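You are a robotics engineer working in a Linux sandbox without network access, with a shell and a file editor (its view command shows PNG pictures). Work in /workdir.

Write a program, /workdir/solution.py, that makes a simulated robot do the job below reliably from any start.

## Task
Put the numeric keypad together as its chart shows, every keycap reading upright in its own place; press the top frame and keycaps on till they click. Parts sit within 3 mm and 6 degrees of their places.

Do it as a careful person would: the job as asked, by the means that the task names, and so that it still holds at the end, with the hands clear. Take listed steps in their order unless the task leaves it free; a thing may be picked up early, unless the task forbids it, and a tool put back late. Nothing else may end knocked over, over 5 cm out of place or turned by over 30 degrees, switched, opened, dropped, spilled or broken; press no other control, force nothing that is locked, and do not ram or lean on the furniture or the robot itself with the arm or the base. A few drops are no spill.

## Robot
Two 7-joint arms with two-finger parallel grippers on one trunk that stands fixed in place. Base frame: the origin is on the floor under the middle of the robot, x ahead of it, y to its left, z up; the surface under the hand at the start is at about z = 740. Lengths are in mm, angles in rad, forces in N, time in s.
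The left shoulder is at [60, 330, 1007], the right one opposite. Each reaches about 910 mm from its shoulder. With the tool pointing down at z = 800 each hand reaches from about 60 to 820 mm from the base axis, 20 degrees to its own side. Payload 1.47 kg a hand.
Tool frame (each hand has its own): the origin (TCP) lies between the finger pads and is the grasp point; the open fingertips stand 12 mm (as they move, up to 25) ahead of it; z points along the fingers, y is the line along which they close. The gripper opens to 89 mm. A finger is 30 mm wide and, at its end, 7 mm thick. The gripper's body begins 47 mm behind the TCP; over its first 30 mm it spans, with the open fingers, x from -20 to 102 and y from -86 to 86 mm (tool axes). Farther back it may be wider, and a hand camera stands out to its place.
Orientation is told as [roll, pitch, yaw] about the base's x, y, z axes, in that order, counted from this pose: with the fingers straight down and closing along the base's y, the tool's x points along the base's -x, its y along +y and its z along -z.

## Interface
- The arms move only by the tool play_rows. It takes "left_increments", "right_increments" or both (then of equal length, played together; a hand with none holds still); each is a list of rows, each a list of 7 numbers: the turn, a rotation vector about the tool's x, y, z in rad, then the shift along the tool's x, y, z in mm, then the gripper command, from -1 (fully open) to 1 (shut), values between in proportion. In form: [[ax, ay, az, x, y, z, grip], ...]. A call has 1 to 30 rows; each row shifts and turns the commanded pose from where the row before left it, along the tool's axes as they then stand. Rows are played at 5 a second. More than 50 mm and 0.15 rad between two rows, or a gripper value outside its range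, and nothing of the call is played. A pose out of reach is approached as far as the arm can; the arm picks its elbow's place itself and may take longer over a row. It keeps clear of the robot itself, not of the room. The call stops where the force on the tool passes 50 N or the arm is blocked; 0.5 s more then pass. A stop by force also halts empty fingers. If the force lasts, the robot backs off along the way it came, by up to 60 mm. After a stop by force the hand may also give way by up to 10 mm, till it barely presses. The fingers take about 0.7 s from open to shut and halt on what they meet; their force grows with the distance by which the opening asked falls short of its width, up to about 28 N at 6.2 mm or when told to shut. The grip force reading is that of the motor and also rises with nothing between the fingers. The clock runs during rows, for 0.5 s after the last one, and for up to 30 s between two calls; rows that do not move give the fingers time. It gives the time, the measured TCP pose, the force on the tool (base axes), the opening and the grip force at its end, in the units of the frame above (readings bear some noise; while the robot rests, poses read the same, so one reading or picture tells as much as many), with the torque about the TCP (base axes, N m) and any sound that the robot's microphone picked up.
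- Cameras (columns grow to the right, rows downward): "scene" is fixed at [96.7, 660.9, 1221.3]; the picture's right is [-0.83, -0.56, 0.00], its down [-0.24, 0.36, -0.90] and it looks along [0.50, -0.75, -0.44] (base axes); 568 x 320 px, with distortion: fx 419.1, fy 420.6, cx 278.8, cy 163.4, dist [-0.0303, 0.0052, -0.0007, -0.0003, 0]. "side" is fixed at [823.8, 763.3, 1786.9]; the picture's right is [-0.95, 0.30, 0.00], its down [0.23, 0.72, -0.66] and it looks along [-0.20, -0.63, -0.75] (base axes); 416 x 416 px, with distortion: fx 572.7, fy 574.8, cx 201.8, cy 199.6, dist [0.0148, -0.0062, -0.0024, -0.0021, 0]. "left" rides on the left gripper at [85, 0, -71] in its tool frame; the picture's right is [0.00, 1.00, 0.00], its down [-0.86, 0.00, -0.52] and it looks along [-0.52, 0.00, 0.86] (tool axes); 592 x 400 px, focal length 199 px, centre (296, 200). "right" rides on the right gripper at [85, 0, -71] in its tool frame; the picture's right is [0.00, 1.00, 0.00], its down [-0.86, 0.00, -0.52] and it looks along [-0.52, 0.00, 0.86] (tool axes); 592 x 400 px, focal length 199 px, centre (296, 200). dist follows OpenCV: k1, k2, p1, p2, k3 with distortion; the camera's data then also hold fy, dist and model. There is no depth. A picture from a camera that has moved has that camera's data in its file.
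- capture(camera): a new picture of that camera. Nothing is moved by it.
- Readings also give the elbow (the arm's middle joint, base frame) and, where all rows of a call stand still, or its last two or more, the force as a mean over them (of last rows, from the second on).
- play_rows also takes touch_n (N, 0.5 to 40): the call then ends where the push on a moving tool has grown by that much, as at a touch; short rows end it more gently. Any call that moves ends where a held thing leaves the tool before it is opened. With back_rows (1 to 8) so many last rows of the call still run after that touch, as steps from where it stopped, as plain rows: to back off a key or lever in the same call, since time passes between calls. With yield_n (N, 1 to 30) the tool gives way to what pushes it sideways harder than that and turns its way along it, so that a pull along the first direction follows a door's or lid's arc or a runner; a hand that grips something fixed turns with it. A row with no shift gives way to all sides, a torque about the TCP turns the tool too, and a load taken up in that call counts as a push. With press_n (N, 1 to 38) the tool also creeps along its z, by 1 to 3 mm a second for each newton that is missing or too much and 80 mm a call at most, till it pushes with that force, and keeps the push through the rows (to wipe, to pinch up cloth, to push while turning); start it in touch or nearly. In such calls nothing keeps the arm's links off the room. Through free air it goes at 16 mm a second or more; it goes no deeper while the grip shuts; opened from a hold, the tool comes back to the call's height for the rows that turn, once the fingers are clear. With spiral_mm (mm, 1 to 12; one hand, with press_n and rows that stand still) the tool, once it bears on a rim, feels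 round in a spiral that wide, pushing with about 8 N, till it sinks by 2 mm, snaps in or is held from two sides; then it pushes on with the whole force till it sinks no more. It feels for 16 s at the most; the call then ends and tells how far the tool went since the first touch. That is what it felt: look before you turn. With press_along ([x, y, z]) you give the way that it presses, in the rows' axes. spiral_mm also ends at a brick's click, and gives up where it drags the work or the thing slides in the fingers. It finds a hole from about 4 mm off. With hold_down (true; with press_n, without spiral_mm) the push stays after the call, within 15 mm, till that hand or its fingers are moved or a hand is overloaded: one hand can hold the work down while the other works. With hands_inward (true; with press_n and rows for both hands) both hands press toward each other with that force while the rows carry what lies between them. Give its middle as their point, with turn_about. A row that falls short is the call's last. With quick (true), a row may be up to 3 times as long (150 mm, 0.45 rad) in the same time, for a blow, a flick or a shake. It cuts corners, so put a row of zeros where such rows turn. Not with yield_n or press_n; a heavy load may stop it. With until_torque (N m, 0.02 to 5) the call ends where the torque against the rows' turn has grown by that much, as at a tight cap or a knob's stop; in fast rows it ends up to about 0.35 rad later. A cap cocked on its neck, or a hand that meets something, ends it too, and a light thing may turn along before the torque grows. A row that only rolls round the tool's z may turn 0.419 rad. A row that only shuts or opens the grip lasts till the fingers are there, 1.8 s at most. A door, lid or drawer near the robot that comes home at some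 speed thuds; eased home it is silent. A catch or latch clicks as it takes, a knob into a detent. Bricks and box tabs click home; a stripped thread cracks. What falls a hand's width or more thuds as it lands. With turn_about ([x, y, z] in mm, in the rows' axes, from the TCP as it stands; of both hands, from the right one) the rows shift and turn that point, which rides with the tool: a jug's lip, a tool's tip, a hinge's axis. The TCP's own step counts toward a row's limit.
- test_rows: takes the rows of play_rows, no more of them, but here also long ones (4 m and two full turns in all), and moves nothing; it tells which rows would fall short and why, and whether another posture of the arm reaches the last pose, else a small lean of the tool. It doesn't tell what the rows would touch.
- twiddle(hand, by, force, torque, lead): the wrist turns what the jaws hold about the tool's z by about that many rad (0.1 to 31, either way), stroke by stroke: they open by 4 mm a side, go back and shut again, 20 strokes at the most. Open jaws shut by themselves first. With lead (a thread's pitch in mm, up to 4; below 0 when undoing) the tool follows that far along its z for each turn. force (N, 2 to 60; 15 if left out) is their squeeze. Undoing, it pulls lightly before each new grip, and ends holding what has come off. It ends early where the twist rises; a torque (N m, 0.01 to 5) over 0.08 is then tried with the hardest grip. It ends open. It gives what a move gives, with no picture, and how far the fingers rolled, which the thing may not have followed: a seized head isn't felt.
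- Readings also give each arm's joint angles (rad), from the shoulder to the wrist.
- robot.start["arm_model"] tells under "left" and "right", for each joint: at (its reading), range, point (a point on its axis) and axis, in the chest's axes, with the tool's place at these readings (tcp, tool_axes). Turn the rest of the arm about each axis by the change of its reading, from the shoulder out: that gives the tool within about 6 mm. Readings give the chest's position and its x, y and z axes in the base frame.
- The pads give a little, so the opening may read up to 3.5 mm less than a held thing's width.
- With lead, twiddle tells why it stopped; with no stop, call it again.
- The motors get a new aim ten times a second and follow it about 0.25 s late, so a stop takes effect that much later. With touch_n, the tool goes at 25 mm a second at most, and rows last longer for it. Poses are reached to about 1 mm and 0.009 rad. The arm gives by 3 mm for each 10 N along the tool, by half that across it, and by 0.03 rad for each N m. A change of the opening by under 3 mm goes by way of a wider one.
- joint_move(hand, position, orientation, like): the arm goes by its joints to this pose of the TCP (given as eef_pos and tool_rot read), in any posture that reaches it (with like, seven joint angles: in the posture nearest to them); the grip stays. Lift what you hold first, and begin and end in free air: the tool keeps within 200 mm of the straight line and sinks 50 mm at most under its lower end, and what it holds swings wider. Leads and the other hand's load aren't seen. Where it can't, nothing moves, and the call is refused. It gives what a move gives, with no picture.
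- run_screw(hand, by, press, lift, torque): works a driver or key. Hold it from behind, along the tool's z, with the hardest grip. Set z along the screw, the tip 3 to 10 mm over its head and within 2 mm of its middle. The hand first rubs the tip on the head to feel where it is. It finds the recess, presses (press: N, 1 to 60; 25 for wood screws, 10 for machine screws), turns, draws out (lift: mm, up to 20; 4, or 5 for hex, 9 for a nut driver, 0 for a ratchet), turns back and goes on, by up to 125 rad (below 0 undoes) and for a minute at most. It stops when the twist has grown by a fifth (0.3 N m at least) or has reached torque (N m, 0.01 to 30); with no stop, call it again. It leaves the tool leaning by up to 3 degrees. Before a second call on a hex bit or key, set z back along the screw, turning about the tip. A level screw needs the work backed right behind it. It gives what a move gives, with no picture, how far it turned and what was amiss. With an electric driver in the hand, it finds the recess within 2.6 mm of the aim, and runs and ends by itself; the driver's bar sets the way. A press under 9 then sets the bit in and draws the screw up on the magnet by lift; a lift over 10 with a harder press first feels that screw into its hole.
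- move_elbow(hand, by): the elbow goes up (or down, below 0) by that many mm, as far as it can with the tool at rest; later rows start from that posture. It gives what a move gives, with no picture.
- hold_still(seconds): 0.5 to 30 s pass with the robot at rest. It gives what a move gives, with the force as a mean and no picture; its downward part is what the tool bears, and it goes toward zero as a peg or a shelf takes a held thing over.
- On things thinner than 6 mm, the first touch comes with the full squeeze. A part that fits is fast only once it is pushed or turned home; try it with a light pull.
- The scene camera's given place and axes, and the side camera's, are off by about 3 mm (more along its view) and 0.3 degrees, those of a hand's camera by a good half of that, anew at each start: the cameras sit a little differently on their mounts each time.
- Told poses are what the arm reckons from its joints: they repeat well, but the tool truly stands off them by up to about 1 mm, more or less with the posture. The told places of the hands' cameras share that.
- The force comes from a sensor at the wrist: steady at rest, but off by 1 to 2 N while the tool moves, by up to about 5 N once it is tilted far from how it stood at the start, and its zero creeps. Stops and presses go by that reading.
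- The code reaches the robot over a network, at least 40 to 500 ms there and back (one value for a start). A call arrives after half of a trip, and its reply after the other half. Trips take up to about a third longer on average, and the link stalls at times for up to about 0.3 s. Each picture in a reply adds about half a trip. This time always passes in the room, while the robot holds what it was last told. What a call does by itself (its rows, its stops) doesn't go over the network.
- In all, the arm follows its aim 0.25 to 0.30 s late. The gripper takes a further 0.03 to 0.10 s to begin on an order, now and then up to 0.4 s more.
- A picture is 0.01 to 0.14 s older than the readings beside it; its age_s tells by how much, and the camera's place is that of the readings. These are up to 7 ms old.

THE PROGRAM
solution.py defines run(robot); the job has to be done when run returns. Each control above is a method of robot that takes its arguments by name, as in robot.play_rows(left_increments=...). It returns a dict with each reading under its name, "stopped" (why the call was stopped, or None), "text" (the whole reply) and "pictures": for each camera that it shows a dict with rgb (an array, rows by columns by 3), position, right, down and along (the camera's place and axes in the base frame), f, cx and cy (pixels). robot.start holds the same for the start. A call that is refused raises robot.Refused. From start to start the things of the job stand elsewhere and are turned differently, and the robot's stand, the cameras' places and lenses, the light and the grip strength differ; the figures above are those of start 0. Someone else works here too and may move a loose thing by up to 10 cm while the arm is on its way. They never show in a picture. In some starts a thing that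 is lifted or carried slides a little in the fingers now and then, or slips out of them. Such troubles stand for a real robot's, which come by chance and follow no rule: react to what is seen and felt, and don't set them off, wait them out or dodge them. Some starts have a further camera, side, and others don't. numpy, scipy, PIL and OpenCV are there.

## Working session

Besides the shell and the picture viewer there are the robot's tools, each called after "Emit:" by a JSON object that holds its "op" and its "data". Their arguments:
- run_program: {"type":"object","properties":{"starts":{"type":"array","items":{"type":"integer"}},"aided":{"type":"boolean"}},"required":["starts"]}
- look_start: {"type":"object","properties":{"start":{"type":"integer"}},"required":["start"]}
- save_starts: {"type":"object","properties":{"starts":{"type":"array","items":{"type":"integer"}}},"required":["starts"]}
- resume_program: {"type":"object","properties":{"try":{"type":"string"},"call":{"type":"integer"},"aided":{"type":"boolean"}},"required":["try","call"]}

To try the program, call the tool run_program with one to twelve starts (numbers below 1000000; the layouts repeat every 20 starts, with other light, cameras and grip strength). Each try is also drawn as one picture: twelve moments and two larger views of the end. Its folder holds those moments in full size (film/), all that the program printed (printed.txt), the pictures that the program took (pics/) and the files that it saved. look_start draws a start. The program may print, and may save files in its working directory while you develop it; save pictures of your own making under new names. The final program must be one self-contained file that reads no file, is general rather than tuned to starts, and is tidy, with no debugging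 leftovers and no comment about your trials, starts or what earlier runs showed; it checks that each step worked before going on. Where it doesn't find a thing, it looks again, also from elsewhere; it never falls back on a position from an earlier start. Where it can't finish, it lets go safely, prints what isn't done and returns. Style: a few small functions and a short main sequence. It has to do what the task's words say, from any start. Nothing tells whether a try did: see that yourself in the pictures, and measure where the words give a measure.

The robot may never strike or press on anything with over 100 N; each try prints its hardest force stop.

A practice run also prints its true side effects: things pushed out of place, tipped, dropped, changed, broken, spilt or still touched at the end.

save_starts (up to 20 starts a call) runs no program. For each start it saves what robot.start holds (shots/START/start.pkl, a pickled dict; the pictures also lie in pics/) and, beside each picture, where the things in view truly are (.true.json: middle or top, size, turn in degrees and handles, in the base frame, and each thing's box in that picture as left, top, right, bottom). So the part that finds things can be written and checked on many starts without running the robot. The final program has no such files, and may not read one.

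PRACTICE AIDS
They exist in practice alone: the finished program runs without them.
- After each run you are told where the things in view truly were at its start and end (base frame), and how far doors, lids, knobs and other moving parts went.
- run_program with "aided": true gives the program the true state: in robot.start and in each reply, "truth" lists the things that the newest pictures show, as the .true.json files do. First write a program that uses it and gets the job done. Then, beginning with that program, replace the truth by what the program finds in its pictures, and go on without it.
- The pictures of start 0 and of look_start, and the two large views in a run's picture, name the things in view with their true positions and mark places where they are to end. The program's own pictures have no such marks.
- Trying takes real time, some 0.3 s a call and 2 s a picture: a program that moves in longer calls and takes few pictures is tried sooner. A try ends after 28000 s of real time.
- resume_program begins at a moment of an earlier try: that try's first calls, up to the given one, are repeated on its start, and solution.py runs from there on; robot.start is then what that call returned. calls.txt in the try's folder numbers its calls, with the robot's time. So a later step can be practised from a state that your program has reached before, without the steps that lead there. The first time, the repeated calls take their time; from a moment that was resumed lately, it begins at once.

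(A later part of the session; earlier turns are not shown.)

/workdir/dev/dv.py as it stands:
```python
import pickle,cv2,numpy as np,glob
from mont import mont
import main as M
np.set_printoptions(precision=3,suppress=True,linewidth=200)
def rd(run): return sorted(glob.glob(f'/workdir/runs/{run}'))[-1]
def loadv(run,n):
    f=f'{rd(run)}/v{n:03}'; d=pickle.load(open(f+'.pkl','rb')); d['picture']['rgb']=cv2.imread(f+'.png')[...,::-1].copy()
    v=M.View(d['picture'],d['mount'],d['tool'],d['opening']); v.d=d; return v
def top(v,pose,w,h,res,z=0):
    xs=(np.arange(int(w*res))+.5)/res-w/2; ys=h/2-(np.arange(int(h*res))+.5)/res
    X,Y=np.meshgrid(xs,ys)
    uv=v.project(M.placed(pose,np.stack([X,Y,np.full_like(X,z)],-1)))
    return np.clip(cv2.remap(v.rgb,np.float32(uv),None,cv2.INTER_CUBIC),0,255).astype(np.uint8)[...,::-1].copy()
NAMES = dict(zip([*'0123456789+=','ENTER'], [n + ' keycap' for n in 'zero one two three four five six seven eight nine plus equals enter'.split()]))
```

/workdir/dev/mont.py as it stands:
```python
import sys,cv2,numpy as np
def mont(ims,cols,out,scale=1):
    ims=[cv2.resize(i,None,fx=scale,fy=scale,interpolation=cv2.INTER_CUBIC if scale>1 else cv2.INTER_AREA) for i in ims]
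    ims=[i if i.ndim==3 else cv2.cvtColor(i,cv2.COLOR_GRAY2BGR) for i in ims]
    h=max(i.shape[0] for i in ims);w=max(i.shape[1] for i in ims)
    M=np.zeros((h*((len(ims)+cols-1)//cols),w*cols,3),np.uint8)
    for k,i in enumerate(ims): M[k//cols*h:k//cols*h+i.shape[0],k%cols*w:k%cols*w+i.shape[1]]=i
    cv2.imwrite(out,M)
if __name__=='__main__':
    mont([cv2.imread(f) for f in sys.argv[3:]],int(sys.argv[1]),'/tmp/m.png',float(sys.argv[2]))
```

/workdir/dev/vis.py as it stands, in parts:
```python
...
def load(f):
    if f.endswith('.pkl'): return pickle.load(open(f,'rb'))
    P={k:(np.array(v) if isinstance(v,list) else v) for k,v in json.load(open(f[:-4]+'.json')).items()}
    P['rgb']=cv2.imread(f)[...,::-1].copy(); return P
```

Emit:
{"op": "run_program", "data": {"starts": [0,4,17], "aided": true}}

```text
start 0: the program ran to its end; ended at 444 s after 314 calls; force stops 0; side effects: pressed on wallx- with the arm or base; picture: runs/011_start0/film.png
truly, at the start (base frame, mm): keypad case middle [572.0, -60.0, 749.0], turned -90.0 degrees; switch board middle [554.0, -229.0, 746.0], turned -114.0 degrees; top frame middle [659.0, -402.0, 750.0], turned 108.0 degrees; seven keycap middle [478.0, 57.0, 746.0], turned -103.0 degrees; eight keycap middle [677.0, 76.0, 746.0], turned -29.0 degrees; nine keycap middle [505.0, 244.0, 746.0], turned 69.0 degrees; four keycap middle [546.0, 148.0, 746.0], turned -2.0 degrees; five keycap middle [614.0, 185.0, 746.0], turned -23.0 degrees; six keycap middle [717.0, 7.0, 746.0], turned -80.0 degrees; one keycap middle [549.0, 76.0, 746.0], turned -32.0 degrees; two keycap middle [571.0, 35.0, 746.0], turned -84.0 degrees; three keycap middle [399.0, 190.0, 746.0], turned -178.0 degrees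; zero keycap middle [663.0, 143.0, 746.0], turned -79.0 degrees; plus keycap middle [445.0, -28.0, 746.0], turned 2.0 degrees; equals keycap middle [747.0, 163.0, 746.0], turned -53.0 degrees; enter keycap middle [690.0, -161.0, 746.0], turned -153.0 degrees
truly, at the end (base frame, mm): keypad case middle [572.0, -60.0, 749.0], turned -90.0 degrees; switch board middle [568.0, -60.0, 758.0], turned -90.0 degrees; top frame middle [572.0, -60.0, 765.0], turned -90.0 degrees; seven keycap middle [478.0, 57.0, 746.0], turned -103.0 degrees; eight keycap middle [677.0, 76.0, 746.0], turned -29.0 degrees; nine keycap middle [505.0, 244.0, 746.0], turned 69.0 degrees; four keycap middle [546.0, 148.0, 746.0], turned -2.0 degrees; five keycap middle [475.0, 166.0, 746.0], turned -29.0 degrees; six keycap middle [501.0, 110.0, 746.0], turned -80.0 degrees; one keycap middle [549.0, 76.0, 746.0], turned -32.0 degrees; two keycap middle [571.0, 35.0, 746.0], turned -84.0 degrees; three keycap middle [399.0, 190.0, 746.0], turned -178.0 degrees; zero keycap middle [441.0, 119.0, 746.0], turned -90.0 degrees; plus keycap middle [445.0, -28.0, 746.0], turned 2.0 degrees; equals keycap middle [747.0, 163.0, 746.0], turned -53.0 degrees; enter keycap middle [690.0, -161.0, 746.0], turned -153.0 degrees
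[92] setback: stopped in row 10 (right hand): the arm was blocked; the commanded pose is now the measured one
[97] setback: stopped in row 1 (right hand): the arm was blocked (forearm on something outside); the commanded pose is now t
[102] setback: stopped in row 1 (right hand): the arm was blocked (forearm on something outside); the commanded pose is now t
[107] setback: stopped in row 1 (right hand): the arm was blocked (forearm on something outside); the commanded pose is now t
[112] setback: stopped in row 1 (right hand): the arm was blocked (forearm on something outside); the commanded pose is now t
[117] setback: stopped in row 1 (right hand): the arm was blocked (forearm on something outside); the commanded pose is now t
[122] setback: stopped in row 1 (right hand): the arm was blocked (forearm on something outside); the commanded pose is now t
[127] setback: stopped in row 1 (right hand): the arm was blocked (forearm on something outside); the commanded pose is now t
[143] setback: stopped in row 3 (right hand): the arm was blocked (forearm on something outside); the commanded pose is now t
[168] setback: stopped in row 5 (right hand): the arm was blocked (forearm on something outside); the commanded pose is now t
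[204] setback: stopped in row 2 (right hand): the arm was blocked (forearm on something outside); the commanded pose is now t
[218] setback: stopped in row 2 (right hand): the arm was blocked (forearm on something outside); the commanded pose is now t
[247] setback: stopped in row 2 (right hand): the arm was blocked (forearm on something outside); the commanded pose is now t
[276] setback: stopped in row 2 (right hand): the arm was blocked (forearm on something outside); the commanded pose is now t
[301] setback: stopped in row 2 (right hand): the arm was blocked (forearm on something outside); the commanded pose is now t
[312] setback: stopped in row 3 (right hand): the arm was blocked (forearm on something outside); the commanded pose is now t
[314] not done: 7, 8, 9, 4, 5, 6, 1, 2, 3, 0, +, =, ENTER

start 4: the program ran to its end; ended at 315 s after 220 calls; force stops 0; side effects: none; picture: runs/011_start4/film.png
truly, at the start (base frame, mm): keypad case middle [411.0, -314.0, 749.0], turned 83.0 degrees; switch board middle [667.0, -405.0, 746.0], turned 119.0 degrees; top frame middle [638.0, -587.0, 750.0], turned 61.0 degrees; seven keycap middle [753.0, -166.0, 746.0], turned -176.0 degrees; eight keycap middle [563.0, 52.0, 746.0], turned 140.0 degrees; nine keycap middle [493.0, -52.0, 746.0], turned 44.0 degrees; four keycap middle [688.0, 103.0, 746.0], turned -75.0 degrees; five keycap middle [663.0, -186.0, 746.0], turned -117.0 degrees; six keycap middle [712.0, -168.0, 746.0], turned 66.0 degrees; one keycap middle [475.0, -212.0, 746.0], turned 13.0 degrees; two keycap middle [608.0, -135.0, 746.0], turned -5.0 degrees; three keycap middle [737.0, -266.0, 746.0], turned 158.0 degrees; zero keycap middle [819.0, 21.0, 746.0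], turned 37.0 degrees; plus keycap middle [474.0, -124.0, 746.0], turned -107.0 degrees; equals keycap middle [554.0, -165.0, 746.0], turned -142.0 degrees; enter keycap middle [675.0, -57.0, 746.0], turned 151.0 degrees
truly, at the end (base frame, mm): keypad case middle [411.0, -314.0, 749.0], turned 83.0 degrees; switch board middle [525.0, -351.0, 759.0], turned 99.0 degrees; top frame middle [638.0, -587.0, 750.0], turned 61.0 degrees; seven keycap middle [753.0, -166.0, 746.0], turned -176.0 degrees; eight keycap middle [563.0, 52.0, 746.0], turned 140.0 degrees; nine keycap middle [493.0, -52.0, 746.0], turned 44.0 degrees; four keycap middle [688.0, 103.0, 746.0], turned -75.0 degrees; five keycap middle [663.0, -186.0, 746.0], turned -117.0 degrees; six keycap middle [712.0, -168.0, 746.0], turned 66.0 degrees; one keycap middle [475.0, -212.0, 746.0], turned 13.0 degrees; two keycap middle [608.0, -135.0, 746.0], turned -5.0 degrees; three keycap middle [737.0, -266.0, 746.0], turned 158.0 degrees; zero keycap middle [819.0, 21.0, 746.0], turned 37.0 degrees; plus keycap middle [474.0, -124.0, 746.0], turned -107.0 degrees; equals keycap middle [554.0, -165.0, 746.0], turned -142.0 degrees; enter keycap middle [675.0, -57.0, 746.0], turned 151.0 degrees
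[53] setback: switch board did not go home
[97] setback: switch board did not go home
[139] setback: switch board did not go home
[181] setback: switch board did not go home
[215] setback: stopped in row 7 (right hand): the held thing left the tool; the commanded pose is now the measured one
[220] not done: switch board, top frame, 7, 8, 9, 4, 5, 6, 1, 2, 3, 0, +, =, ENTER

start 17: the program ran to its end; ended at 1204 s after 824 calls; force stops 1, the hardest at 51 N; side effects: pressed on wallx- with the arm or base; picture: runs/011_start17/film.png
truly, at the start (base frame, mm): keypad case middle [638.0, -37.0, 749.0], turned -65.0 degrees; switch board middle [600.0, -231.0, 746.0], turned -60.0 degrees; top frame middle [685.0, -442.0, 750.0], turned 176.0 degrees; seven keycap middle [590.0, 246.0, 746.0], turned -10.0 degrees; eight keycap middle [660.0, 252.0, 746.0], turned -97.0 degrees; nine keycap middle [396.0, -9.0, 746.0], turned 129.0 degrees; four keycap middle [444.0, -97.0, 746.0], turned 23.0 degrees; five keycap middle [594.0, 157.0, 746.0], turned -136.0 degrees; six keycap middle [357.0, 97.0, 746.0], turned 178.0 degrees; one keycap middle [658.0, 91.0, 746.0], turned -114.0 degrees; two keycap middle [479.0, 218.0, 746.0], turned 116.0 degrees; three keycap middle [421.0, 35.0, 746.0], turned -111.0 degrees; zero keycap middle [702.0, 184.0, 746.0], turned 142.0 degrees; plus keycap middle [501.0, 88.0, 746.0], turned 17.0 degrees; equals keycap middle [506.0, 174.0, 746.0], turned -121.0 degrees; enter keycap middle [419.0, 188.0, 746.0], turned 14.0 degrees
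truly, at the end (base frame, mm): keypad case middle [640.0, -37.0, 749.0], turned -66.0 degrees; switch board middle [637.0, -38.0, 758.0], turned -66.0 degrees; top frame middle [640.0, -37.0, 765.0], turned -66.0 degrees; seven keycap middle [670.0, 5.0, 767.0], turned -66.0 degrees; eight keycap middle [422.0, 93.0, 746.0], turned -122.0 degrees; nine keycap middle [395.0, -10.0, 746.0], turned 133.0 degrees; four keycap middle [646.0, -6.0, 767.0], turned -66.0 degrees; five keycap middle [657.0, -29.0, 767.0], turned -66.0 degrees; six keycap middle [668.0, -53.0, 767.0], turned -65.0 degrees; one keycap middle [622.0, -16.0, 767.0], turned -66.0 degrees; two keycap middle [633.0, -40.0, 767.0], turned -66.0 degrees; three keycap middle [644.0, -64.0, 767.0], turned -66.0 degrees; zero keycap middle [599.0, -27.0, 767.0], turned -66.0 degrees; plus keycap middle [609.0, -51.0, 767.0], turned -66.0 degrees; equals keycap middle [620.0, -75.0, 767.0], turned -66.0 degrees; enter keycap middle [586.0, -62.0, 767.0], turned -66.0 degrees
[153] setback: 9 did not go home
[290] setback: 2 did not go home
[411] setback: 5 did not go home
[462] setback: 7 did not go home
[511] setback: 8 did not go home
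[563] setback: 9 did not go home
[593] setback: 8 did not go home
[616] setback: 7 did not go home
[668] setback: no room to look at a part
[720] setback: 9 did not go home
[743] setback: 8 did not go home
[794] setback: stopped in row 10 (right hand): the arm was blocked; the commanded pose is now the measured one
[799] setback: stopped in row 1 (right hand): the arm was blocked (forearm on something outside); the commanded pose is now t
[804] setback: stopped in row 1 (right hand): the arm was blocked (forearm on something outside); the commanded pose is now t
[811] setback: stopped in row 1 (right hand): the arm was blocked (forearm on something outside); the commanded pose is now t
[818] setback: stopped in row 1 (right hand): the arm was blocked (forearm on something outside); the commanded pose is now t
[824] not done: 8, 9
```

```bash
cd /workdir/runs; sed -n 14,36p 011_start0/log.txt | cut -c1-220; echo; sed -n 1,22p 011_start4/log.txt | cut -c1-220; tail -8 011_start4/log.txt | cut -c1-220; grep -c elbow 011*/log.txt
```

```text
[31 44s] locate 2 switch board (460.0,-184.0,740.0|64.0,0.0,0.0) -> (446.0,-198.0,740.0|57.1,0.0,0.0) 0.00  TRUE [554.0, -229.0, 746.0] -114.0 tilt 0
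[31 44s] locate 3 switch board (460.0,-184.0,740.0|64.0,0.0,0.0) -> (457.2,-184.2,747.5|-114.5,-1.8,-12.0) 0.14  TRUE [554.0, -229.0, 746.0] -114.0 tilt 0
[31 44s] locate 2 switch board (648.0,-266.0,740.0|72.0,0.0,0.0) -> (642.0,-277.9,740.0|74.8,0.0,-0.0) 0.00  TRUE [554.0, -229.0, 746.0] -114.0 tilt 0
[31 44s] locate 3 switch board (648.0,-266.0,740.0|72.0,0.0,0.0) -> (641.7,-269.6,743.6|65.2,-0.6,-7.9) 0.27  TRUE [554.0, -229.0, 746.0] -114.0 tilt 0
[34 51s] locate 8 switch board (553.8,-229.0,740.0|-114.7,0.0,0.0) -> (554.3,-228.8,740.6|-114.7,-0.2,0.3) 0.96  TRUE [554.0, -229.0, 746.0] -114.0 tilt 0
[41 64s] picked right switch board tool (551.1,-227.3,764.7|155.2,0.0,0.1) op 66.1 27.9  TRUE [553.0, -228.0, 787.0] -115.0 tilt 0
[44 66s]   edges 9 switch board (568.0,-59.5,780.4|-90.3,0.4,-0.1) off [ 0.21  1.07 -0.27] [-0.29  0.2  -0.3 ] 0.89
[44 66s]   edges 9 case rim (572.6,-59.7,740.0|-90.3,0.0,0.0) off [0.3  0.21 0.03] [-0.01  0.    0.01] 0.98
[48 73s]   call right {'touch_n': 6} (565.1,-60.2,776.6|179.8,0.1,0.1) F [ 0.1 -0.2  1.1] op 66.1 28.1 touch 
[48 73s] insert switch board True seat (568.6,-59.7,752.0|-90.3,0.0,0.0)  TRUE [568.0, -60.0, 759.0] -90.0 tilt 0
[50 76s] locate 2 top frame (660.0,-406.0,740.0|104.0,0.0,0.0) -> (658.2,-402.6,738.2|107.4,0.5,0.2) 0.94  TRUE [659.0, -402.0, 750.0] 108.0 tilt 0
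[50 76s] locate 3 top frame (660.0,-406.0,740.0|104.0,0.0,0.0) -> (657.5,-402.1,738.3|107.4,0.3,0.3) 0.95  TRUE [659.0, -402.0, 750.0] 108.0 tilt 0
[50 76s] locate 4 top frame (572.0,-66.0,740.0|-88.0,0.0,0.0) -> (571.6,-59.9,750.0|-90.1,-1.7,0.5) 0.41  TRUE [659.0, -402.0, 750.0] 108.0 tilt 0
[50 76s] locate 3 top frame (572.0,-66.0,740.0|-88.0,0.0,0.0) -> (558.0,-76.0,740.0|-94.9,0.0,0.0) 0.00  TRUE [659.0, -402.0, 750.0] 108.0 tilt 0
[50 76s] locate 4 top frame (878.0,14.0,740.0|80.0,0.0,0.0) -> (880.7,21.4,742.2|-92.5,-1.9,-5.5) 0.21  TRUE [659.0, -402.0, 750.0] 108.0 tilt 0
[50 76s] locate 1 top frame (878.0,14.0,740.0|80.0,0.0,0.0) -> (859.8,27.1,740.6|77.9,15.1,7.6) 0.38  TRUE [659.0, -402.0, 750.0] 108.0 tilt 0
[54 86s] locate 10 top frame (657.5,-402.1,740.0|107.4,0.0,0.0) -> (658.9,-401.6,740.0|107.5,-0.2,0.0) 0.95  TRUE [659.0, -402.0, 750.0] 108.0 tilt 0
[61 99s] picked right top frame tool (590.9,-423.3,775.4|107.7,0.0,0.2) op 13.9 28.6  TRUE [659.0, -402.0, 790.0] 108.0 tilt 0
[67 107s]   edges 11 top frame (572.5,-58.5,840.8|-90.5,0.4,0.1) off [0.76 1.46 0.21] [-0.07  0.28  0.07] 0.76
[67 107s]   edges 11 case rim (572.1,-59.5,740.0|-89.9,0.0,-0.0) off [-0.51  0.24  0.01] [ 0.36  0.   -0.  ] 0.54
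[71 117s]   call right {'touch_n': 4} (642.8,-60.1,789.9|-89.7,-0.1,0.0) F [ 0.1 -0.2  0.4] op 13.9 28.1 touch {'heard': 'snap'}
[71 117s] insert top frame True seat (572.1,-59.5,755.0|-89.9,0.0,0.0)  TRUE [572.0, -60.0, 765.0] -90.0 tilt 0
[89 138s] survey 2 16

[20 21s] survey 1 21
[20 21s] locate 2 case (638.0,-594.0,740.0|-120.0,0.0,0.0) -> (636.6,-584.3,733.4|60.8,-0.0,0.8) 0.47  TRUE [411.0, -314.0, 749.0] 83.0 tilt 0
[20 21s] locate 3 case (638.0,-594.0,740.0|-120.0,0.0,0.0) -> (637.0,-585.6,731.4|60.5,0.5,0.8) 0.42  TRUE [411.0, -314.0, 749.0] 83.0 tilt 0
[20 21s] locate 2 case (402.0,-316.0,740.0|80.0,0.0,0.0) -> (412.3,-314.5,738.9|82.6,2.3,-1.1) 1.00  TRUE [411.0, -314.0, 749.0] 83.0 tilt 0
[20 21s] locate 3 case (402.0,-316.0,740.0|80.0,0.0,0.0) -> (410.4,-314.7,737.9|82.4,0.1,0.3) 0.77  TRUE [411.0, -314.0, 749.0] 83.0 tilt 0
[20 21s] locate 3 case (836.0,-146.0,740.0|0.0,0.0,0.0) -> (821.1,-143.4,744.5|178.7,1.3,1.4) 0.34  TRUE [411.0, -314.0, 749.0] 83.0 tilt 0
[20 21s] locate 2 case (836.0,-146.0,740.0|0.0,0.0,0.0) -> (822.0,-160.0,740.0|-6.9,0.0,0.0) 0.00  TRUE [411.0, -314.0, 749.0] 83.0 tilt 0
[24 33s] locate 5 case (412.3,-314.5,740.0|82.6,0.0,0.0) -> (411.2,-314.6,738.3|82.4,-0.1,-0.1) 0.97  TRUE [411.0, -314.0, 749.0] 83.0 tilt 0
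[28 39s] locate 6 case (412.3,-314.5,740.0|82.6,0.0,0.0) -> (410.3,-314.0,738.4|82.4,-0.1,-0.0) 0.96  TRUE [411.0, -314.0, 749.0] 83.0 tilt 0
[32 44s] locate 7 case (412.3,-314.5,740.0|82.6,0.0,0.0) -> (411.3,-313.3,738.4|82.4,0.0,-0.1) 0.94  TRUE [411.0, -314.0, 749.0] 83.0 tilt 0
[32 44s] mount [-0.01  0.24 -1.76] [ 0.14 -0.3  -0.2 ] (410.9,-314.0,740.0|82.4,0.0,0.0) 0.11
[32 44s] locate 2 switch board (666.0,-406.0,740.0|120.0,0.0,0.0) -> (666.3,-406.3,739.2|118.4,-0.2,0.1) 0.92  TRUE [667.0, -405.0, 746.0] 119.0 tilt 0
[32 44s] locate 3 switch board (666.0,-406.0,740.0|120.0,0.0,0.0) -> (665.8,-406.1,739.0|118.4,0.1,0.1) 0.94  TRUE [667.0, -405.0, 746.0] 119.0 tilt 0
[32 44s] locate 2 switch board (578.0,-454.0,740.0|-64.0,0.0,0.0) -> (597.2,-443.6,740.4|117.4,0.4,3.6) 0.23  TRUE [667.0, -405.0, 746.0] 119.0 tilt 0
[32 44s] locate 3 switch board (578.0,-454.0,740.0|-64.0,0.0,0.0) -> (597.0,-445.6,737.2|117.8,1.2,3.3) 0.27  TRUE [667.0, -405.0, 746.0] 119.0 tilt 0
[32 44s] locate 2 switch board (710.0,-316.0,740.0|-16.0,0.0,0.0) -> (696.3,-315.8,744.2|-17.7,-3.8,-1.3) 0.16  TRUE [667.0, -405.0, 746.0] 119.0 tilt 0
[32 44s] locate 3 switch board (710.0,-316.0,740.0|-16.0,0.0,0.0) -> (722.9,-328.7,743.4|159.8,9.9,10.7) 0.12  TRUE [667.0, -405.0, 746.0] 119.0 tilt 0
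[35 51s] locate 8 switch board (665.8,-406.1,740.0|118.4,0.0,0.0) -> (666.4,-405.4,740.3|118.4,0.0,-0.1) 0.95  TRUE [667.0, -405.0, 746.0] 119.0 tilt 0
[43 65s] picked right switch board tool (670.8,-403.8,764.4|-151.5,0.1,0.1) op 66.0 21.0  TRUE [667.0, -406.0, 786.0] 119.0 tilt 0
[46 69s]   edges 9 switch board (416.2,-315.2,780.7|82.6,0.1,0.0) off [ 0.44 -0.2   0.59] [-0.06  0.17  0.14] 0.84
[46 69s]   edges 9 case rim (410.7,-313.8,740.0|82.5,-0.0,-0.0) off [-0.14  0.23  0.01] [ 0.06 -0.   -0.  ] 0.12
[51 78s]   call right {'touch_n': 3} (671.6,-403.5,764.1|-151.1,0.2,0.1) F [-0.1 -0.2 -0.4] op 66.0 21.4 touch 
[204 288s] locate 33 switch board (712.0,-318.0,740.0|-16.0,0.0,0.0) -> (723.6,-325.1,758.8|174.7,15.3,30.3) 0.18  TRUE [669.0, -405.0, 746.0] 119.0 tilt 0
[207 295s] locate 36 switch board (668.2,-405.5,740.0|119.0,0.0,0.0) -> (668.8,-405.3,740.2|119.0,0.1,-0.1) 0.87  TRUE [669.0, -405.0, 746.0] 119.0 tilt 0
[214 307s] picked right switch board tool (671.9,-403.2,764.0|-150.9,-0.1,0.1) op 66.0 20.4  TRUE [669.0, -406.0, 786.0] 119.0 tilt 0
[215 308s] MOVED switch board [669.0, -406.0, 786.0] 119.0 -> [525.0, -351.0, 759.0] 99.0 9 hand (500.0,-342.7,804.6|-175.8,0.1,0.1)
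[215 308s]   call right {} (500.0,-342.7,804.6|-175.8,0.1,0.1) F [1.4 0.  0.3] op 54.1 0.1 stopped in row 7 (right hand): the held thing left the tool; the commanded pose is now the measured one 
[215 308s] PRINT setback: stopped in row 7 (right hand): the held thing left the tool; the commanded pose is now the measured one
[220 315s] PRINT not done: switch board, top frame, 7, 8, 9, 4, 5, 6, 1, 2, 3, 0, +, =, ENTER
[220 315s] real 224.05087304115295 cpu 46.022394419 pics 36 tucks 3
011_start0/log.txt:79
011_start17/log.txt:53
011_start4/log.txt:0
```

```bash
cd /workdir/runs; sed -n 37,42p 011_start0/log.txt | cut -c1-220; grep -n -m1 -B3 -A3 blocked 011_start17/log.txt | cut -c1-220; cd ../dev;  python3 mont.py 3 1 ../runs/011_start0/film/0[345]* ../runs/011_start4/v009.png ../runs/011_start0/v011.png ../runs/011_start4/film/11*
```

```text
[92 146s]   call right {} (269.0,-436.0,855.7|123.9,23.4,-0.5) F [ 0.7 -0.5 -0.5] op 27.3 0.0 stopped in row 10 (right hand): the arm was blocked; the commanded pose is now the measured one {'hardest press of base, trunk
[92 146s]   elbow right (269.0,-436.0,855.7|123.9,23.4,-0.5) [-184.  -500.1 1021.9] [ 0.47 -1.62 -0.95  3.18 -1.35  1.55  1.47]
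[92 146s] PRINT setback: stopped in row 10 (right hand): the arm was blocked; the commanded pose is now the measured one
[93 147s]   call right {} (268.9,-436.2,855.2|124.0,23.4,-0.4) F [0.3 0.  0.2] op 33.1 0.0 None {'hardest press of base, trunk or arm so far': '57 N'}
[93 147s]   elbow right (268.9,-436.2,855.2|124.0,23.4,-0.4) [-184.1 -500.1 1022.9] [ 0.46 -1.62 -0.95  3.18 -1.35  1.55  1.47]
[94 148s]   call right {} (268.1,-437.9,855.5|124.0,23.8,-0.1) F [0.1 0.2 0.1] op 33.1 0.0 stopped in row 1 (right hand): the arm was blocked; the commanded pose is now the measured one {'hardest press of base, trunk or 
252-[774 1111s] read 77 [710.75 388.57 740.  ] -> 8 (720.0,406.8,740.0|-18.0,0.0,0.0) 0.743  TRUE [422.0, 93.0, 746.0] -122.0 tilt 0
253-[777 1114s] read 78 [721.13 431.29 740.  ] -> 8 (720.7,409.6,740.0|-21.1,0.0,0.0) 0.753  TRUE [422.0, 93.0, 746.0] -122.0 tilt 0
254-[791 1128s] survey 5 4
255:[794 1135s]   call right {} (269.0,-432.3,856.6|124.5,23.0,-0.8) F [-0.3  0.5 -1.7] op 27.2 0.1 stopped in row 10 (right hand): the arm was blocked; the commanded pose is now the measured one {'hardest press of base,
256-[794 1135s]   elbow right (269.0,-432.3,856.6|124.5,23.0,-0.8) [-183.1 -500.9 1020.1] [ 0.47 -1.63 -0.93  3.18 -1.33  1.55  1.46]
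257-[794 1135s] PRINT setback: stopped in row 10 (right hand): the arm was blocked; the commanded pose is now the measured one
258-[795 1136s]   call right {} (268.2,-432.4,856.2|124.5,23.0,-0.6) F [-0.4  0.4 -1.7] op 33.1 0.0 None {'hardest press of base, trunk or arm so far': '56 N'}
```

View /tmp/m.png

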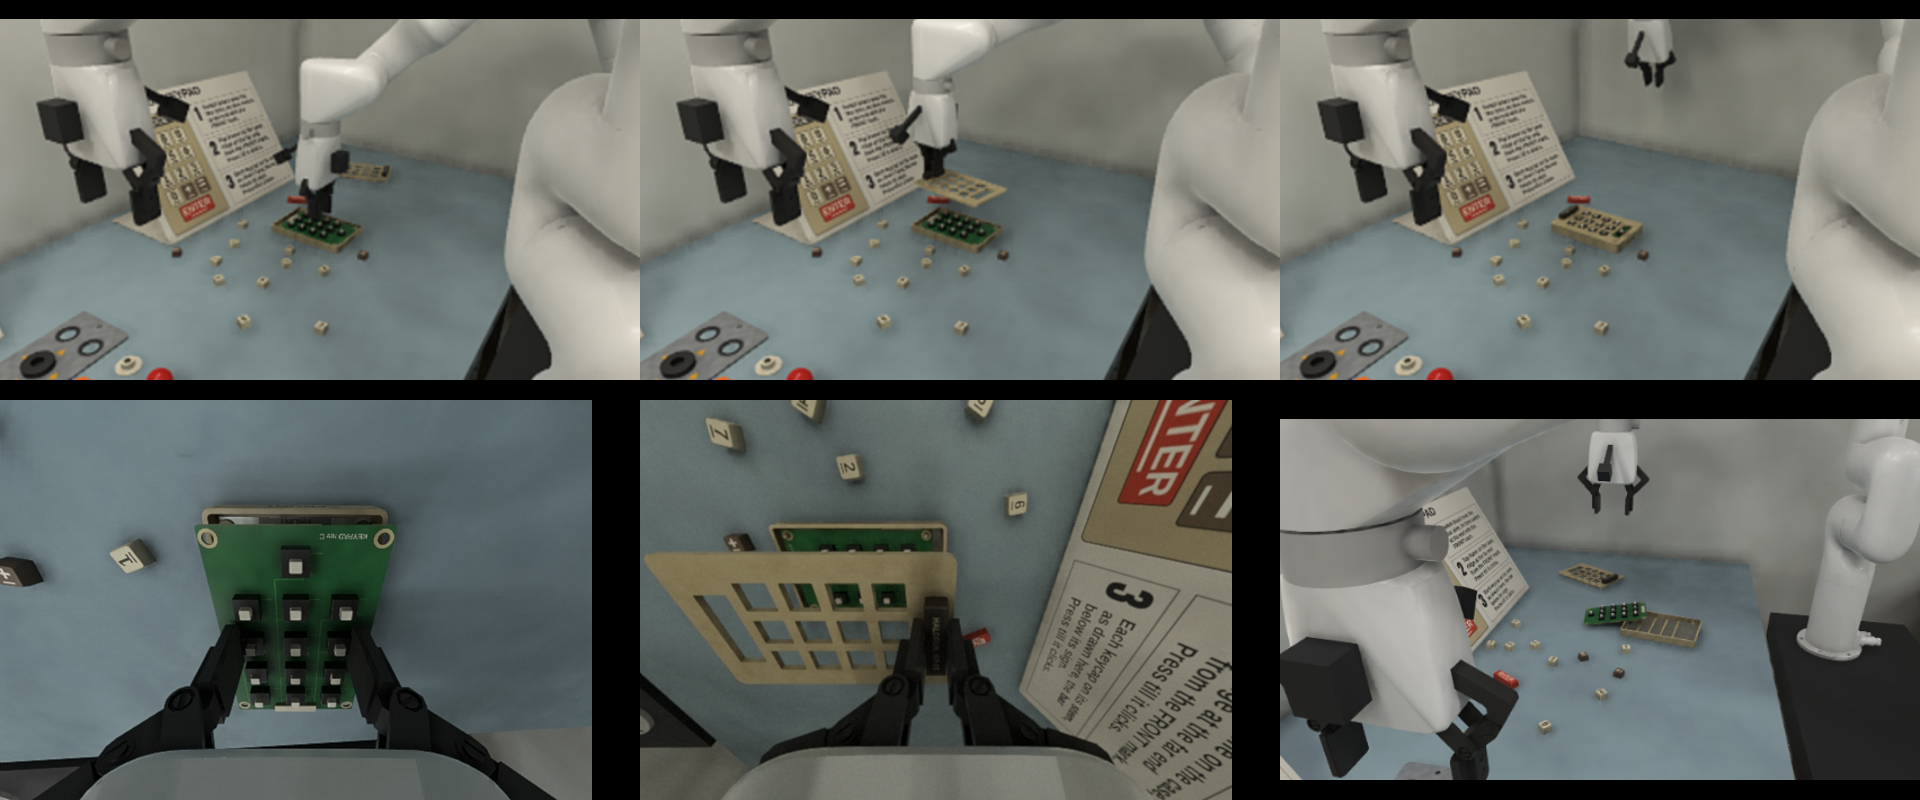

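```bash
cd /workdir/runs; grep -v -E "locate [1-4] |elbow" 011_start17/log.txt | sed -e 's/TRUE/T/; s/ tilt 0//; s/\.0\b//g; s/  */ /g' | cut -c1-170 | sed -n 2,112p
```

```text
[23 30s] locate 5 case (637.9,-36.9,740|-65.8,0,0) -> (638.6,-37.2,737.3|-65.4,0.3,0.1) 0.97 T [638, -37, 749] -65
[27 36s] locate 6 case (637.9,-36.9,740|-65.8,0,0) -> (636.9,-37.1,736.9|-65.4,-0,0.3) 0.92 T [638, -37, 749] -65
[32 44s] locate 7 case (637.9,-36.9,740|-65.8,0,0) -> (637.2,-35.8,737.4|-65.4,-0.2,-0) 0.86 T [638, -37, 749] -65
[32 44s] mount [-0.01 0.23 -2.98] [2.75 1.05 0.55] (637.5,-36.7,740|-65.4,0,0) 0.22
[35 50s] locate 8 switch board (600.8,-230.8,740|-59.4,0,0) -> (600.1,-230.3,740.3|-59.4,-0.2,0.1) 0.87 T [600, -231, 746] -60
[43 64s] picked right switch board tool (596.1,-232.2,763.5|-149.4,0.4,-0.1) op 66.1 27.8 T [600, -231, 786] -60
[46 66s] edges 9 switch board (632.7,-38.9,780.3|-65.3,-0,-0.1) off [-0.89 0.42 0.25] [-0.04 0.15 -0.49] 0.82
[46 66s] edges 9 case rim (637.6,-37,740|-65.3,-0,0) off [ 0.08 -0.26 0.03] [ 0.02 -0. 0.01] 0.85
[49 72s] call right {'touch_n': 4} (630.3,-40,775.7|-155.2,0.3,-0.1) F [-0.2 -0.3 0.6] op 66.1 28.1 touch 
[50 74s] call right {'touch_n': 6} (630.6,-39.9,775.7|-155.2,0.4,-0.1) F [-0.5 -0.2 0.6] op 66.1 28 touch 
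[50 74s] insert switch board True seat (633.9,-38.6,752|-65.3,0,0) T [635, -39, 759] -65
[57 87s] locate 10 top frame (685.8,-443.2,740|176.5,0,0) -> (685.4,-442.7,740.1|176.4,0,-0.1) 0.94 T [685, -442, 750] 176
[64 98s] picked right top frame tool (681,-513.6,775.8|176.3,0.1,0.3) op 14 27.8 T [685, -443, 791] 176
[68 103s] edges 11 top frame (635.4,-37.1,838.1|-65.5,-0.1,0.3) off [-0.78 0.46 -0.84] [-0.1 0.03 0.19] 0.74
[68 103s] edges 11 case rim (637.8,-36.8,740|-65.9,-0,0) off [ 0.22 0.21 -0. ] [-0.52 -0. 0. ] 0.47
[73 114s] call right {'touch_n': 20} (703,-7.6,790.5|-65.9,0,0.3) F [-3.1 -1.2 11.8] op 14 27.7 None {'heard': 'snap'}
[74 116s] insert top frame True seat (637.8,-36.8,755|-65.9,0,0) T [638, -37, 765] -66
[92 138s] survey 2 16
[98 147s] read 16 [ 206.36 -605.42 740. ] -> 7 (213.5,-615.7,740|-174,0,0) 0.500 T [590, 246, 746] -10
[102 153s] read 17 [439.91 -99.07 740. ] -> 4 (443.2,-96.6,740|23.3,0,0) 0.965 T [444, -97, 746] 23
[110 167s] picked right 4 tool (443.1,-96.6,770.2|-156.6,0,-0.3) op 17.3 27.8 T [444, -97, 786] 23
[114 171s] print 18 4 (643.4,-5.6,779.1|-65.5,0.3,-0.1) off [-0.41 0.76 -0. ] [-3.75 0. 0. ] 0.65 T [644, -7, 785] -66
[114 171s] edges 18 top frame (637.7,-36.8,754.8|-65.8,0,0) off [-0.13 -0. -0.17] [0.06 0. 0.04] 0.89
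[118 178s] call right {'touch_n': 20} (643.7,-4.2,790.8|114,0.1,-0.3) F [-7.3 -1.8 14.1] op 17.3 27.6 None {'heard': 'snap'}
[119 180s] insert 4 True seat (643.4,-5.7,761|-65.8,0,0) T [644, -6, 767] -66
[125 187s] read 19 [391.04 -9.51 740. ] -> 9 (394.9,-9.1,740|130.2,0,0) 0.968 T [396, -9, 746] 129
[132 197s] picked right 9 tool (395.1,-8.9,770.6|130.3,0.1,0) op 17.3 27.8 T [395, -10, 786] 131
[137 204s] print 20 9 (688.8,-42.1,779.8|-65.9,0.1,0) off [ 0.96 -0.64 -0. ] [-0.78 0. 0. ] 0.81 T [689, -43, 786] -66
[137 204s] edges 20 top frame (638,-36.4,755|-66,0,0.1) off [ 0.36 0.38 -0.02] [-0.15 0.04 0.11] 0.85
[140 209s] call right {'touch_n': 4} (689.2,-42,793.4|-66,0.2,0) F [-0.6 0.1 0.1] op 17.3 27.3 touch 
[144 217s] insert 9 False seat (688.8,-42.2,761|-66,0,0) T [690, -42, 768] -66 tilt 1
[151 230s] call right {'touch_n': 3} (395.2,-9,770.5|130.3,0.1,0.1) F [-0.6 0.3 -0.7] op 17.3 27.9 touch 
[153 232s] set_down right (395.1,-8.9,770.6|130.3,0.1,0)
[153 232s] PRINT setback: 9 did not go home
[159 237s] read 21 [416.84 34.88 740. ] -> 3 (420.4,34.9,740|-111,0,0) 0.977 T [421, 35, 746] -111
[166 248s] picked right 3 tool (420.1,34.6,770.2|159,-0.2,-0.2) op 17.3 27.9 T [420, 33, 786] -111
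[169 251s] print 22 3 (640.7,-63.8,780.1|-66.1,0.2,-0) off [0.73 0.72 0. ] [-1.67 0. 0. ] 0.65 T [641, -65, 786] -66
[169 251s] edges 22 top frame (638.5,-37.1,755|-65.7,0,0.1) off [ 0.45 -0.76 0.03] [0.26 0.02 0.09] 0.97
[173 258s] call right {'touch_n': 20} (642.6,-63.8,790.8|-155.8,-0.2,0.1) F [-9.5 -3.3 15.5] op 17.3 27.4 None {'heard': 'snap'}
[174 260s] insert 3 True seat (641.9,-64.1,761|-65.7,0,0) T [643, -65, 767] -66 tilt 1
[180 268s] read 23 [354.03 97.23 740. ] -> 6 (356.3,96.6,740|-179.7,0,0) 0.969 T [357, 97, 746] 178
[187 278s] picked right 6 tool (356.2,96.1,770.6|-179.9,0.2,0) op 17.3 27.8 T [357, 95, 786] -180
[191 283s] print 24 6 (665.1,-53.6,780.5|-66,0.1,-0.1) off [ 0.89 -0.58 0. ] [0.39 0. 0. ] 0.82 T [665, -55, 786] -65
[191 283s] edges 24 top frame (638.4,-37,754.8|-65.7,-0,0) off [-0.06 0.11 -0.16] [ 0.01 -0.01 0.05] 0.88
[195 290s] call right {'touch_n': 20} (666.7,-52.9,791.3|-65.2,-0.2,0.2) F [-6.5 -2.4 13.7] op 17.3 28.1 None {'heard': 'snap'}
[196 292s] insert 6 True seat (665.5,-53.3,761|-65.7,0,0) T [666, -53, 767] -65
[202 298s] read 25 [498.94 88.43 740. ] -> + (500.2,88.7,740|16.8,0,0) 0.995 T [501, 88, 746] 17
[209 308s] picked right + tool (499.7,89.4,770.7|-73.4,-0.2,0) op 17.3 27.9 T [500, 88, 786] 17 tilt 1
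[213 312s] print 26 + (607.3,-50.8,780.6|-65.7,-0.2,0.2) off [ 0.48 0.85 -0. ] [0.12 0. 0. ] 0.89 T [607, -52, 787] -66 tilt 1
[213 312s] edges 26 top frame (638.1,-37.6,755|-65.9,0,0) off [-0.3 -0.56 0.04] [-0.2 0.01 0.04] 0.94
[217 320s] call right {'touch_n': 20} (608.3,-50.7,791.1|-155.7,0,-0.2) F [-7.3 -2.8 15.6] op 17.3 28 None {'heard': 'snap'}
[218 321s] insert + True seat (607.1,-51.5,761|-65.9,0,0) T [608, -52, 767] -66 tilt 1
[224 329s] read 27 [417.56 190.49 740. ] -> ENTER (418.4,188.1,740|14.2,0,0) 0.978 T [419, 188, 746] 14
[231 339s] picked right ENTER tool (418.1,188.6,770.8|-165.9,0,-0.1) op 17.3 27.5 T [420, 188, 786] 14
[234 342s] print 28 ENTER (583.6,-61,780.3|-65.6,0.2,0.1) off [-0.03 1.27 -0. ] [-0.1 0. 0. ] 0.67 T [584, -62, 787] -66
[234 342s] edges 28 top frame (637.4,-37.8,755|-65.8,0,-0) off [-0.66 -0.19 0.01] [ 0.11 0.01 -0.02] 0.81
[240 354s] call right {'touch_n': 30} (584.5,-61.2,790.6|114.1,0,-0.2) F [-20.1 -7.3 39. ] op 17.3 27.7 None {'heard': 'snap'}
[241 355s] call right {'touch_n': 30} (584.6,-61.5,790.6|114.1,-0.3,-0.2) F [-3.3 -0.8 2.7] op 17.3 27.7 stopped in row 5 (right hand): the force on the tool passed its l
[241 355s] insert ENTER True seat (582.7,-62.4,761|-65.8,0,0) T [585, -63, 767] -66
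[247 362s] read 29 [506.71 175.41 740. ] -> = (505.4,173.9,740|-121.2,0,0) 0.989 T [506, 174, 746] -121
[254 372s] picked right = tool (505.6,173.3,769.9|148.8,-0.2,0) op 17.6 28 T [505, 173, 785] -121
[257 375s] print 30 = (617.7,-75.3,779.6|-65.8,0.1,0.2) off [ 1.28 0.39 -0. ] [2.7 0. 0. ] 0.87 T [617, -76, 786] -65
[257 375s] edges 30 top frame (639.2,-37.2,755.2|-65.9,0,0.1) off [1.71 0.59 0.19] [-0.08 0.02 0.07] 0.97
[260 380s] call right {'touch_n': 4} (620.4,-74,792.4|-155.8,0,-0.1) F [-0.7 0.7 -0.2] op 17.6 27.4 touch 
[261 382s] call right {'touch_n': 20} (620.6,-74.2,790.6|-155.9,-0.2,-0.2) F [-5.2 -1.7 10.8] op 17.3 28.2 None {'heard': 'snap'}
[262 384s] insert = True seat (618.8,-74.8,761|-65.9,0,0) T [620, -75, 767] -66
[268 393s] read 31 [478.84 221.08 740. ] -> 2 (478.8,218.3,740|115.5,0,0) 0.984 T [479, 218, 746] 116
[276 406s] picked right 2 tool (478.7,218.8,770.3|115.6,-0.3,-0.2) op 17.3 27.9 T [478, 218, 786] 116
[281 413s] print 32 2 (630.6,-40.4,779.6|-66.1,0.3,0.1) off [ 2.47 -0.56 -0. ] [-1.38 0. 0. ] 0.84 T [631, -42, 786] -66
[281 413s] edges 32 top frame (638.1,-36.3,755.1|-66.4,-0,0) off [-1.02 0.95 0.07] [-0.52 -0.02 0.04] 0.91
[288 426s] call right {'touch_n': 3} (479.2,219.4,770.3|115.9,-0.5,-0.2) F [-0.5 0.7 0.3] op 17.3 27.8 touch 
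[290 428s] set_down right (478.7,218.8,770.3|115.6,-0.3,-0.2)
[290 428s] PRINT setback: 2 did not go home
[299 441s] read 33 [594.67 158.65 740. ] -> 5 (594.6,157.5,740|-135.2,0,0) 0.963 T [594, 157, 746] -136
[306 452s] picked left 5 tool (595,157.2,770.5|134.9,-0.3,-0.1) op 17.3 27.6 T [594, 157, 786] -135
[311 460s] call left {'touch_n': 3} (556.9,89.5,770.2|126.9,-0.2,0) F [0.1 0.4 0.6] op 17.3 28.3 touch 
[313 462s] set_down left (556.3,89.5,770.5|126.9,-0.3,-0.1)
[316 464s] read 34 [659.28 92.81 740. ] -> 1 (659.1,93.2,740|-114.6,0,0) 0.966 T [658, 91, 746] -114
[323 475s] picked left 1 tool (659.4,93.6,770.3|155.4,0.3,-0.1) op 17.3 27.8 T [659, 94, 786] -114 tilt 1
[327 482s] call left {'touch_n': 3} (533.2,33.8,770|144.8,0.1,-0.2) F [0.1 0.4 0.7] op 17.3 27.8 touch 
[329 485s] set_down left (532.1,33.9,770.3|144.8,0.3,-0.1)
[332 487s] read 35 [590.2 249.69 740. ] -> 7 (590.3,247.5,740|-11.1,0,0) 0.966 T [590, 246, 746] -10
[339 498s] picked left 7 tool (590.4,247,770.4|169,0,0.1) op 17.3 27.7 T [590, 248, 785] -11
[343 504s] call left {'touch_n': 3} (463.6,135.4,770.4|152.3,-0.2,0.1) F [-0.2 0. 0.4] op 17.3 28.1 touch 
[345 507s] set_down left (464.2,135.9,770.4|152.3,0,0.1)
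[348 509s] read 36 [704.76 186.72 740. ] -> 0 (702.6,185.7,740|142.4,0,0) 0.968 T [702, 184, 746] 142
[355 521s] picked left 0 tool (702.8,185.6,770.2|-127.4,0.2,0.1) op 17.3 27.6 T [701, 184, 786] 143 tilt 1
[360 530s] call left {'touch_n': 3} (476.2,9.7,770.1|-152.2,-0.1,-0.2) F [0. 0. 0.9] op 17.3 27.9 touch 
[362 532s] set_down left (476,10.1,770.2|-152.3,0.2,0.1)
[365 535s] read 37 [661.93 255.8 740. ] -> 8 (660,254.3,740|-96.4,0,0) 0.952 T [660, 252, 746] -97
[372 546s] picked left 8 tool (659.9,254.7,770.3|173.5,0.2,0) op 17.3 28.1 T [660, 254, 786] -96
[376 554s] call left {'touch_n': 3} (422.3,94,770.3|147.6,0.3,0) F [-0.2 0.4 0.8] op 17.3 28.3 touch 
[378 556s] set_down left (421.9,94.1,770.3|147.5,0.2,0)
[381 560s] read 38 [504.49 414.89 740. ] -> + (507,411.3,740|-150.2,0,0) 0.692 T [608, -50, 767] -66
[384 564s] read 39 [580.21 402.46 740. ] -> 8 (580.3,403.3,740|147.6,0,0) 0.603 T [423, 94, 746] -122
[391 573s] read 40 [556. 90. 740.] -> 5 (555.7,90.2,740|-142.1,0,0) 0.970 T [556, 90, 746] -143
[398 584s] picked right 5 tool (555.2,90.2,771.3|-142.4,0,0.1) op 17.3 27.9 T [557, 90, 787] -142
[401 588s] print 41 5 (653,-28.6,781|-66.6,0.4,-0.1) off [-1.08 -0.8 -0. ] [-6.75 0. 0. ] 0.85 T [654, -29, 784] -67 tilt 9
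[401 588s] edges 41 top frame (638.1,-36.2,755|-66.4,-0,0) off [ 0.01 0.03 -0.01] [ 0.01 -0.01 0.01] 0.81
[404 592s] call right {'touch_n': 4} (655.4,-30.3,796.9|-66.8,-0.2,0.1) F [-0.8 0.9 0.6] op 16 27.9 touch 
[404 592s] insert 5 False seat (654.6,-29,761|-66.4,0,0) T [655, -30, 769] -67 tilt 7
[409 601s] call right {'touch_n': 3} (555.3,89.9,775.5|-142.3,0.3,0.1) F [-0.8 0.3 -0.5] op 16 27.5 touch 
[411 603s] set_down right (555.2,90.2,771.3|-142.4,0,0.1)
[411 603s] PRINT setback: 5 did not go home
[417 610s] read 42 [532. 34. 740.] -> 1 (532.7,34.3,740|-125.7,0,0) 0.967 T [533, 34, 746] -125
[424 620s] picked right 1 tool (532.5,34.8,770.3|-125.7,0,-0.1) op 17.3 27.6 T [533, 34, 787] -126
[427 623s] print 43 1 (620,-15.6,779.9|-66.4,0.1,0.1) off [ 0.86 -0.81 0. ] [-2.21 0. 0. ] 0.82 T [620, -16, 786] -67
[427 623s] edges 43 top frame (638.4,-36.3,755.1|-66.4,-0,0) off [ 0.27 -0.1 0.12] [ 0.02 -0.02 0.01] 0.93
[431 630s] call right {'touch_n': 20} (621.3,-15.4,790.9|-66.6,0.1,0.2) F [-6.9 -4.5 14.3] op 17.3 27.8 None {'heard': 'snap'}
[432 632s] insert 1 True seat (620.7,-15.7,761|-66.4,0,0) T [621, -15, 767] -67
[438 638s] read 44 [464. 136. 740.] -> 7 (462.7,135.7,740|-28.9,0,0) 0.972 T [463, 136, 746] -28
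```

```bash
cd /workdir/runs; grep -v -E "locate [1-4] |elbow" 011_start17/log.txt | sed -e 's/TRUE/T/; s/ tilt 0//; s/\.0\b//g; s/  */ /g' | cut -c1-170 | sed -n 113,230p | grep -E "print|insert|snap|touch_n': (4|20|30)|MOVED|PRINT"; cd ../dev; python3 - <<'E'
from dv import *
F=pickle.load(open(rd('011_start17')+'/fits.pkl','rb')); ims=[]
for f in F:
    if f[0]=='held':
        v=loadv('011_start17',f[1]); im=cv2.resize(np.uint8(np.clip(v.rgb[195:265,246:346,::-1]*1.6,0,255)),None,fx=3.5,fy=3.5,interpolation=cv2.INTER_CUBIC)
        cv2.putText(im,f'{f[1]} {f[2]} {f[4]:.2f}',(5,20),0,.6,(0,255,255)); ims.append(im)
mont(ims,5,'/tmp/m.png')
E
```

```text
[448 652s] print 45 7 (668.1,5.2,780.8|-66.1,0.2,0.3) off [ 0.5 -1.06 -0. ] [-1.52 0. 0. ] 0.81 T [668, 4, 786] -67
[451 656s] call right {'touch_n': 4} (669.2,5.7,793.3|-66.6,-0.5,-0.3) F [-0.9 0.5 -0.2] op 17.3 28.1 touch 
[455 665s] insert 7 False seat (668.6,5.1,761|-66.6,0,0) T [670, 6, 768] -67 tilt 1
[462 676s] PRINT setback: 7 did not go home
[480 701s] print 47 0 (597.3,-27,779.8|-66.8,0.2,0.1) off [-0.14 1.43 0. ] [-0.34 0. 0. ] 0.89 T [597, -29, 786] -67
[483 705s] call right {'touch_n': 4} (596.9,-24.4,792.7|113.3,0.4,-0.1) F [-0.8 0.7 -0.1] op 17.3 27.6 touch 
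[486 712s] call right {'touch_n': 30} (597.5,-23.6,790.6|113.3,0.1,-0.2) F [-17. -5.9 32. ] op 17.3 27.8 None {'heard': 'snap'}
[487 714s] insert 0 True seat (596.5,-25.3,761|-66.7,0,0) T [598, -26, 767] -67
[504 735s] print 49 8 (677.8,-18.1,780.5|-66.7,0.3,0.2) off [1. 1.32 0. ] [-0.06 0. 0. ] 0.61 T [678, -20, 786] -67 tilt 1
[511 746s] PRINT setback: 8 did not go home
[547 790s] print 55 9 (689.6,-41.1,779.6|-66.3,0.1,0.2) off [-0.54 1. -0. ] [-5.45 0. 0. ] 0.62 T [690, -42, 785] -66
[550 795s] call right {'touch_n': 4} (689.7,-41.9,793|113.7,-0.1,-0.5) F [-1. 0.4 -0.4] op 17.3 28.4 touch 
[554 804s] insert 9 False seat (689,-42.8,761|-66.6,0,0) T [691, -43, 768] -66 tilt 1
[563 820s] PRINT setback: 9 did not go home
[579 839s] print 57 8 (678,-19.4,780.4|-66.7,-0.2,0.2) off [ 0.06 -0.43 -0. ] [-2.92 0. 0. ] 0.77 T [678, -19, 787] -67
[582 844s] call right {'touch_n': 4} (679,-18.4,793.1|-66.3,0.4,0.3) F [-0.4 0.5 -0.4] op 17.3 28.3 touch 
[586 853s] insert 8 False seat (679.6,-18.5,761|-66.4,0,0) T [680, -17, 768] -66 tilt 1
[593 864s] PRINT setback: 8 did not go home
[609 882s] print 59 7 (670.1,5.3,779.4|-66.3,0.3,0) off [ 1.18 0.21 -0. ] [-2.63 0. 0. ] 0.50 T [670, 5, 785] -67
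[616 893s] PRINT setback: 7 did not go home
[632 912s] print 61 5 (656.2,-29.7,780.1|-66.3,-0.1,0.2) off [-0.33 -0.76 0. ] [-1.22 0. 0. ] 0.78 T [655, -29, 786] -67 tilt 1
[635 916s] call right {'touch_n': 4} (656,-28.2,794.1|-66.4,0.6,0) F [-0.5 0.5 -0.5] op 17.3 27.9 touch 
[636 919s] call right {'touch_n': 20} (656.8,-28.2,791.9|-66.4,0.6,0.1) F [-3.8 -1.6 8.8] op 17.3 28.2 None {'heard': 'snap'}
[637 921s] insert 5 True seat (656,-28.7,761|-66.3,0,0) T [656, -28, 767] -67
[655 946s] print 63 2 (633,-39.5,779.3|-66.4,0.1,-0.2) off [ 0. 0.95 -0. ] [-3.22 0. 0. ] 0.80 T [633, -41, 785] -66
[659 953s] call right {'touch_n': 20} (633,-38.5,791.3|114.1,0.1,-0.1) F [-9.2 -3. 14.8] op 17.3 28.4 None {'heard': 'snap'}
[660 954s] insert 2 True seat (631.9,-39.5,761|-66.3,0,0) T [633, -40, 767] -66
[668 967s] PRINT setback: no room to look at a part
[704 1010s] print 71 9 (689.5,-42.6,779.6|-66.5,-0.1,0) off [-0.08 0.74 0. ] [-6.2 0. 0. ] 0.60 T [690, -44, 785] -66
[707 1015s] call right {'touch_n': 4} (690.5,-42.4,793.3|114.2,-0.1,0) F [-1.1 1. -0.6] op 17.3 27.7 touch 
[711 1023s] insert 9 False seat (690,-42.3,761|-66.1,0,0) T [692, -42, 768] -66 tilt 1
[720 1039s] PRINT setback: 9 did not go home
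[736 1059s] print 73 8 (679,-17.1,778.5|-66.2,0.2,-0.2) off [ 2. -0.21 0. ] [-0.15 0. 0. ] 0.77 T [680, -18, 785] -67 tilt 1
[743 1070s] PRINT setback: 8 did not go home
[759 1088s] print 75 7 (669.7,4.8,780.7|-65.9,-0.3,0) off [ 0.34 -0.27 0. ] [-0.1 0. 0. ] 0.61 T [670, 5, 787] -66
[762 1093s] call right {'touch_n': 4} (669.2,5.6,792.4|-155.9,-0.1,-0.5) F [-0.4 0.7 -0.3] op 17.3 28 touch 
[763 1095s] call right {'touch_n': 20} (669.1,5.6,791.3|-155.9,0,-0.4) F [-5.3 -1.8 10.3] op 17.3 27.4 None {'heard': 'snap'}
[764 1097s] insert 7 True seat (669.4,5.1,761|-65.9,0,0) T [670, 5, 767] -66
[794 1135s] PRINT setback: stopped in row 10 (right hand): the arm was blocked; the commanded pose is now the measured one
[799 1142s] PRINT setback: stopped in row 1 (right hand): the arm was blocked (forearm on something outside); the commanded pose is now the measured one
[804 1151s] PRINT setback: stopped in row 1 (right hand): the arm was blocked (forearm on something outside); the commanded pose is now the measured one
[811 1183s] PRINT setback: stopped in row 1 (right hand): the arm was blocked (forearm on something outside); the commanded pose is now the measured one
[818 1194s] PRINT setback: stopped in row 1 (right hand): the arm was blocked (forearm on something outside); the commanded pose is now the measured one
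```

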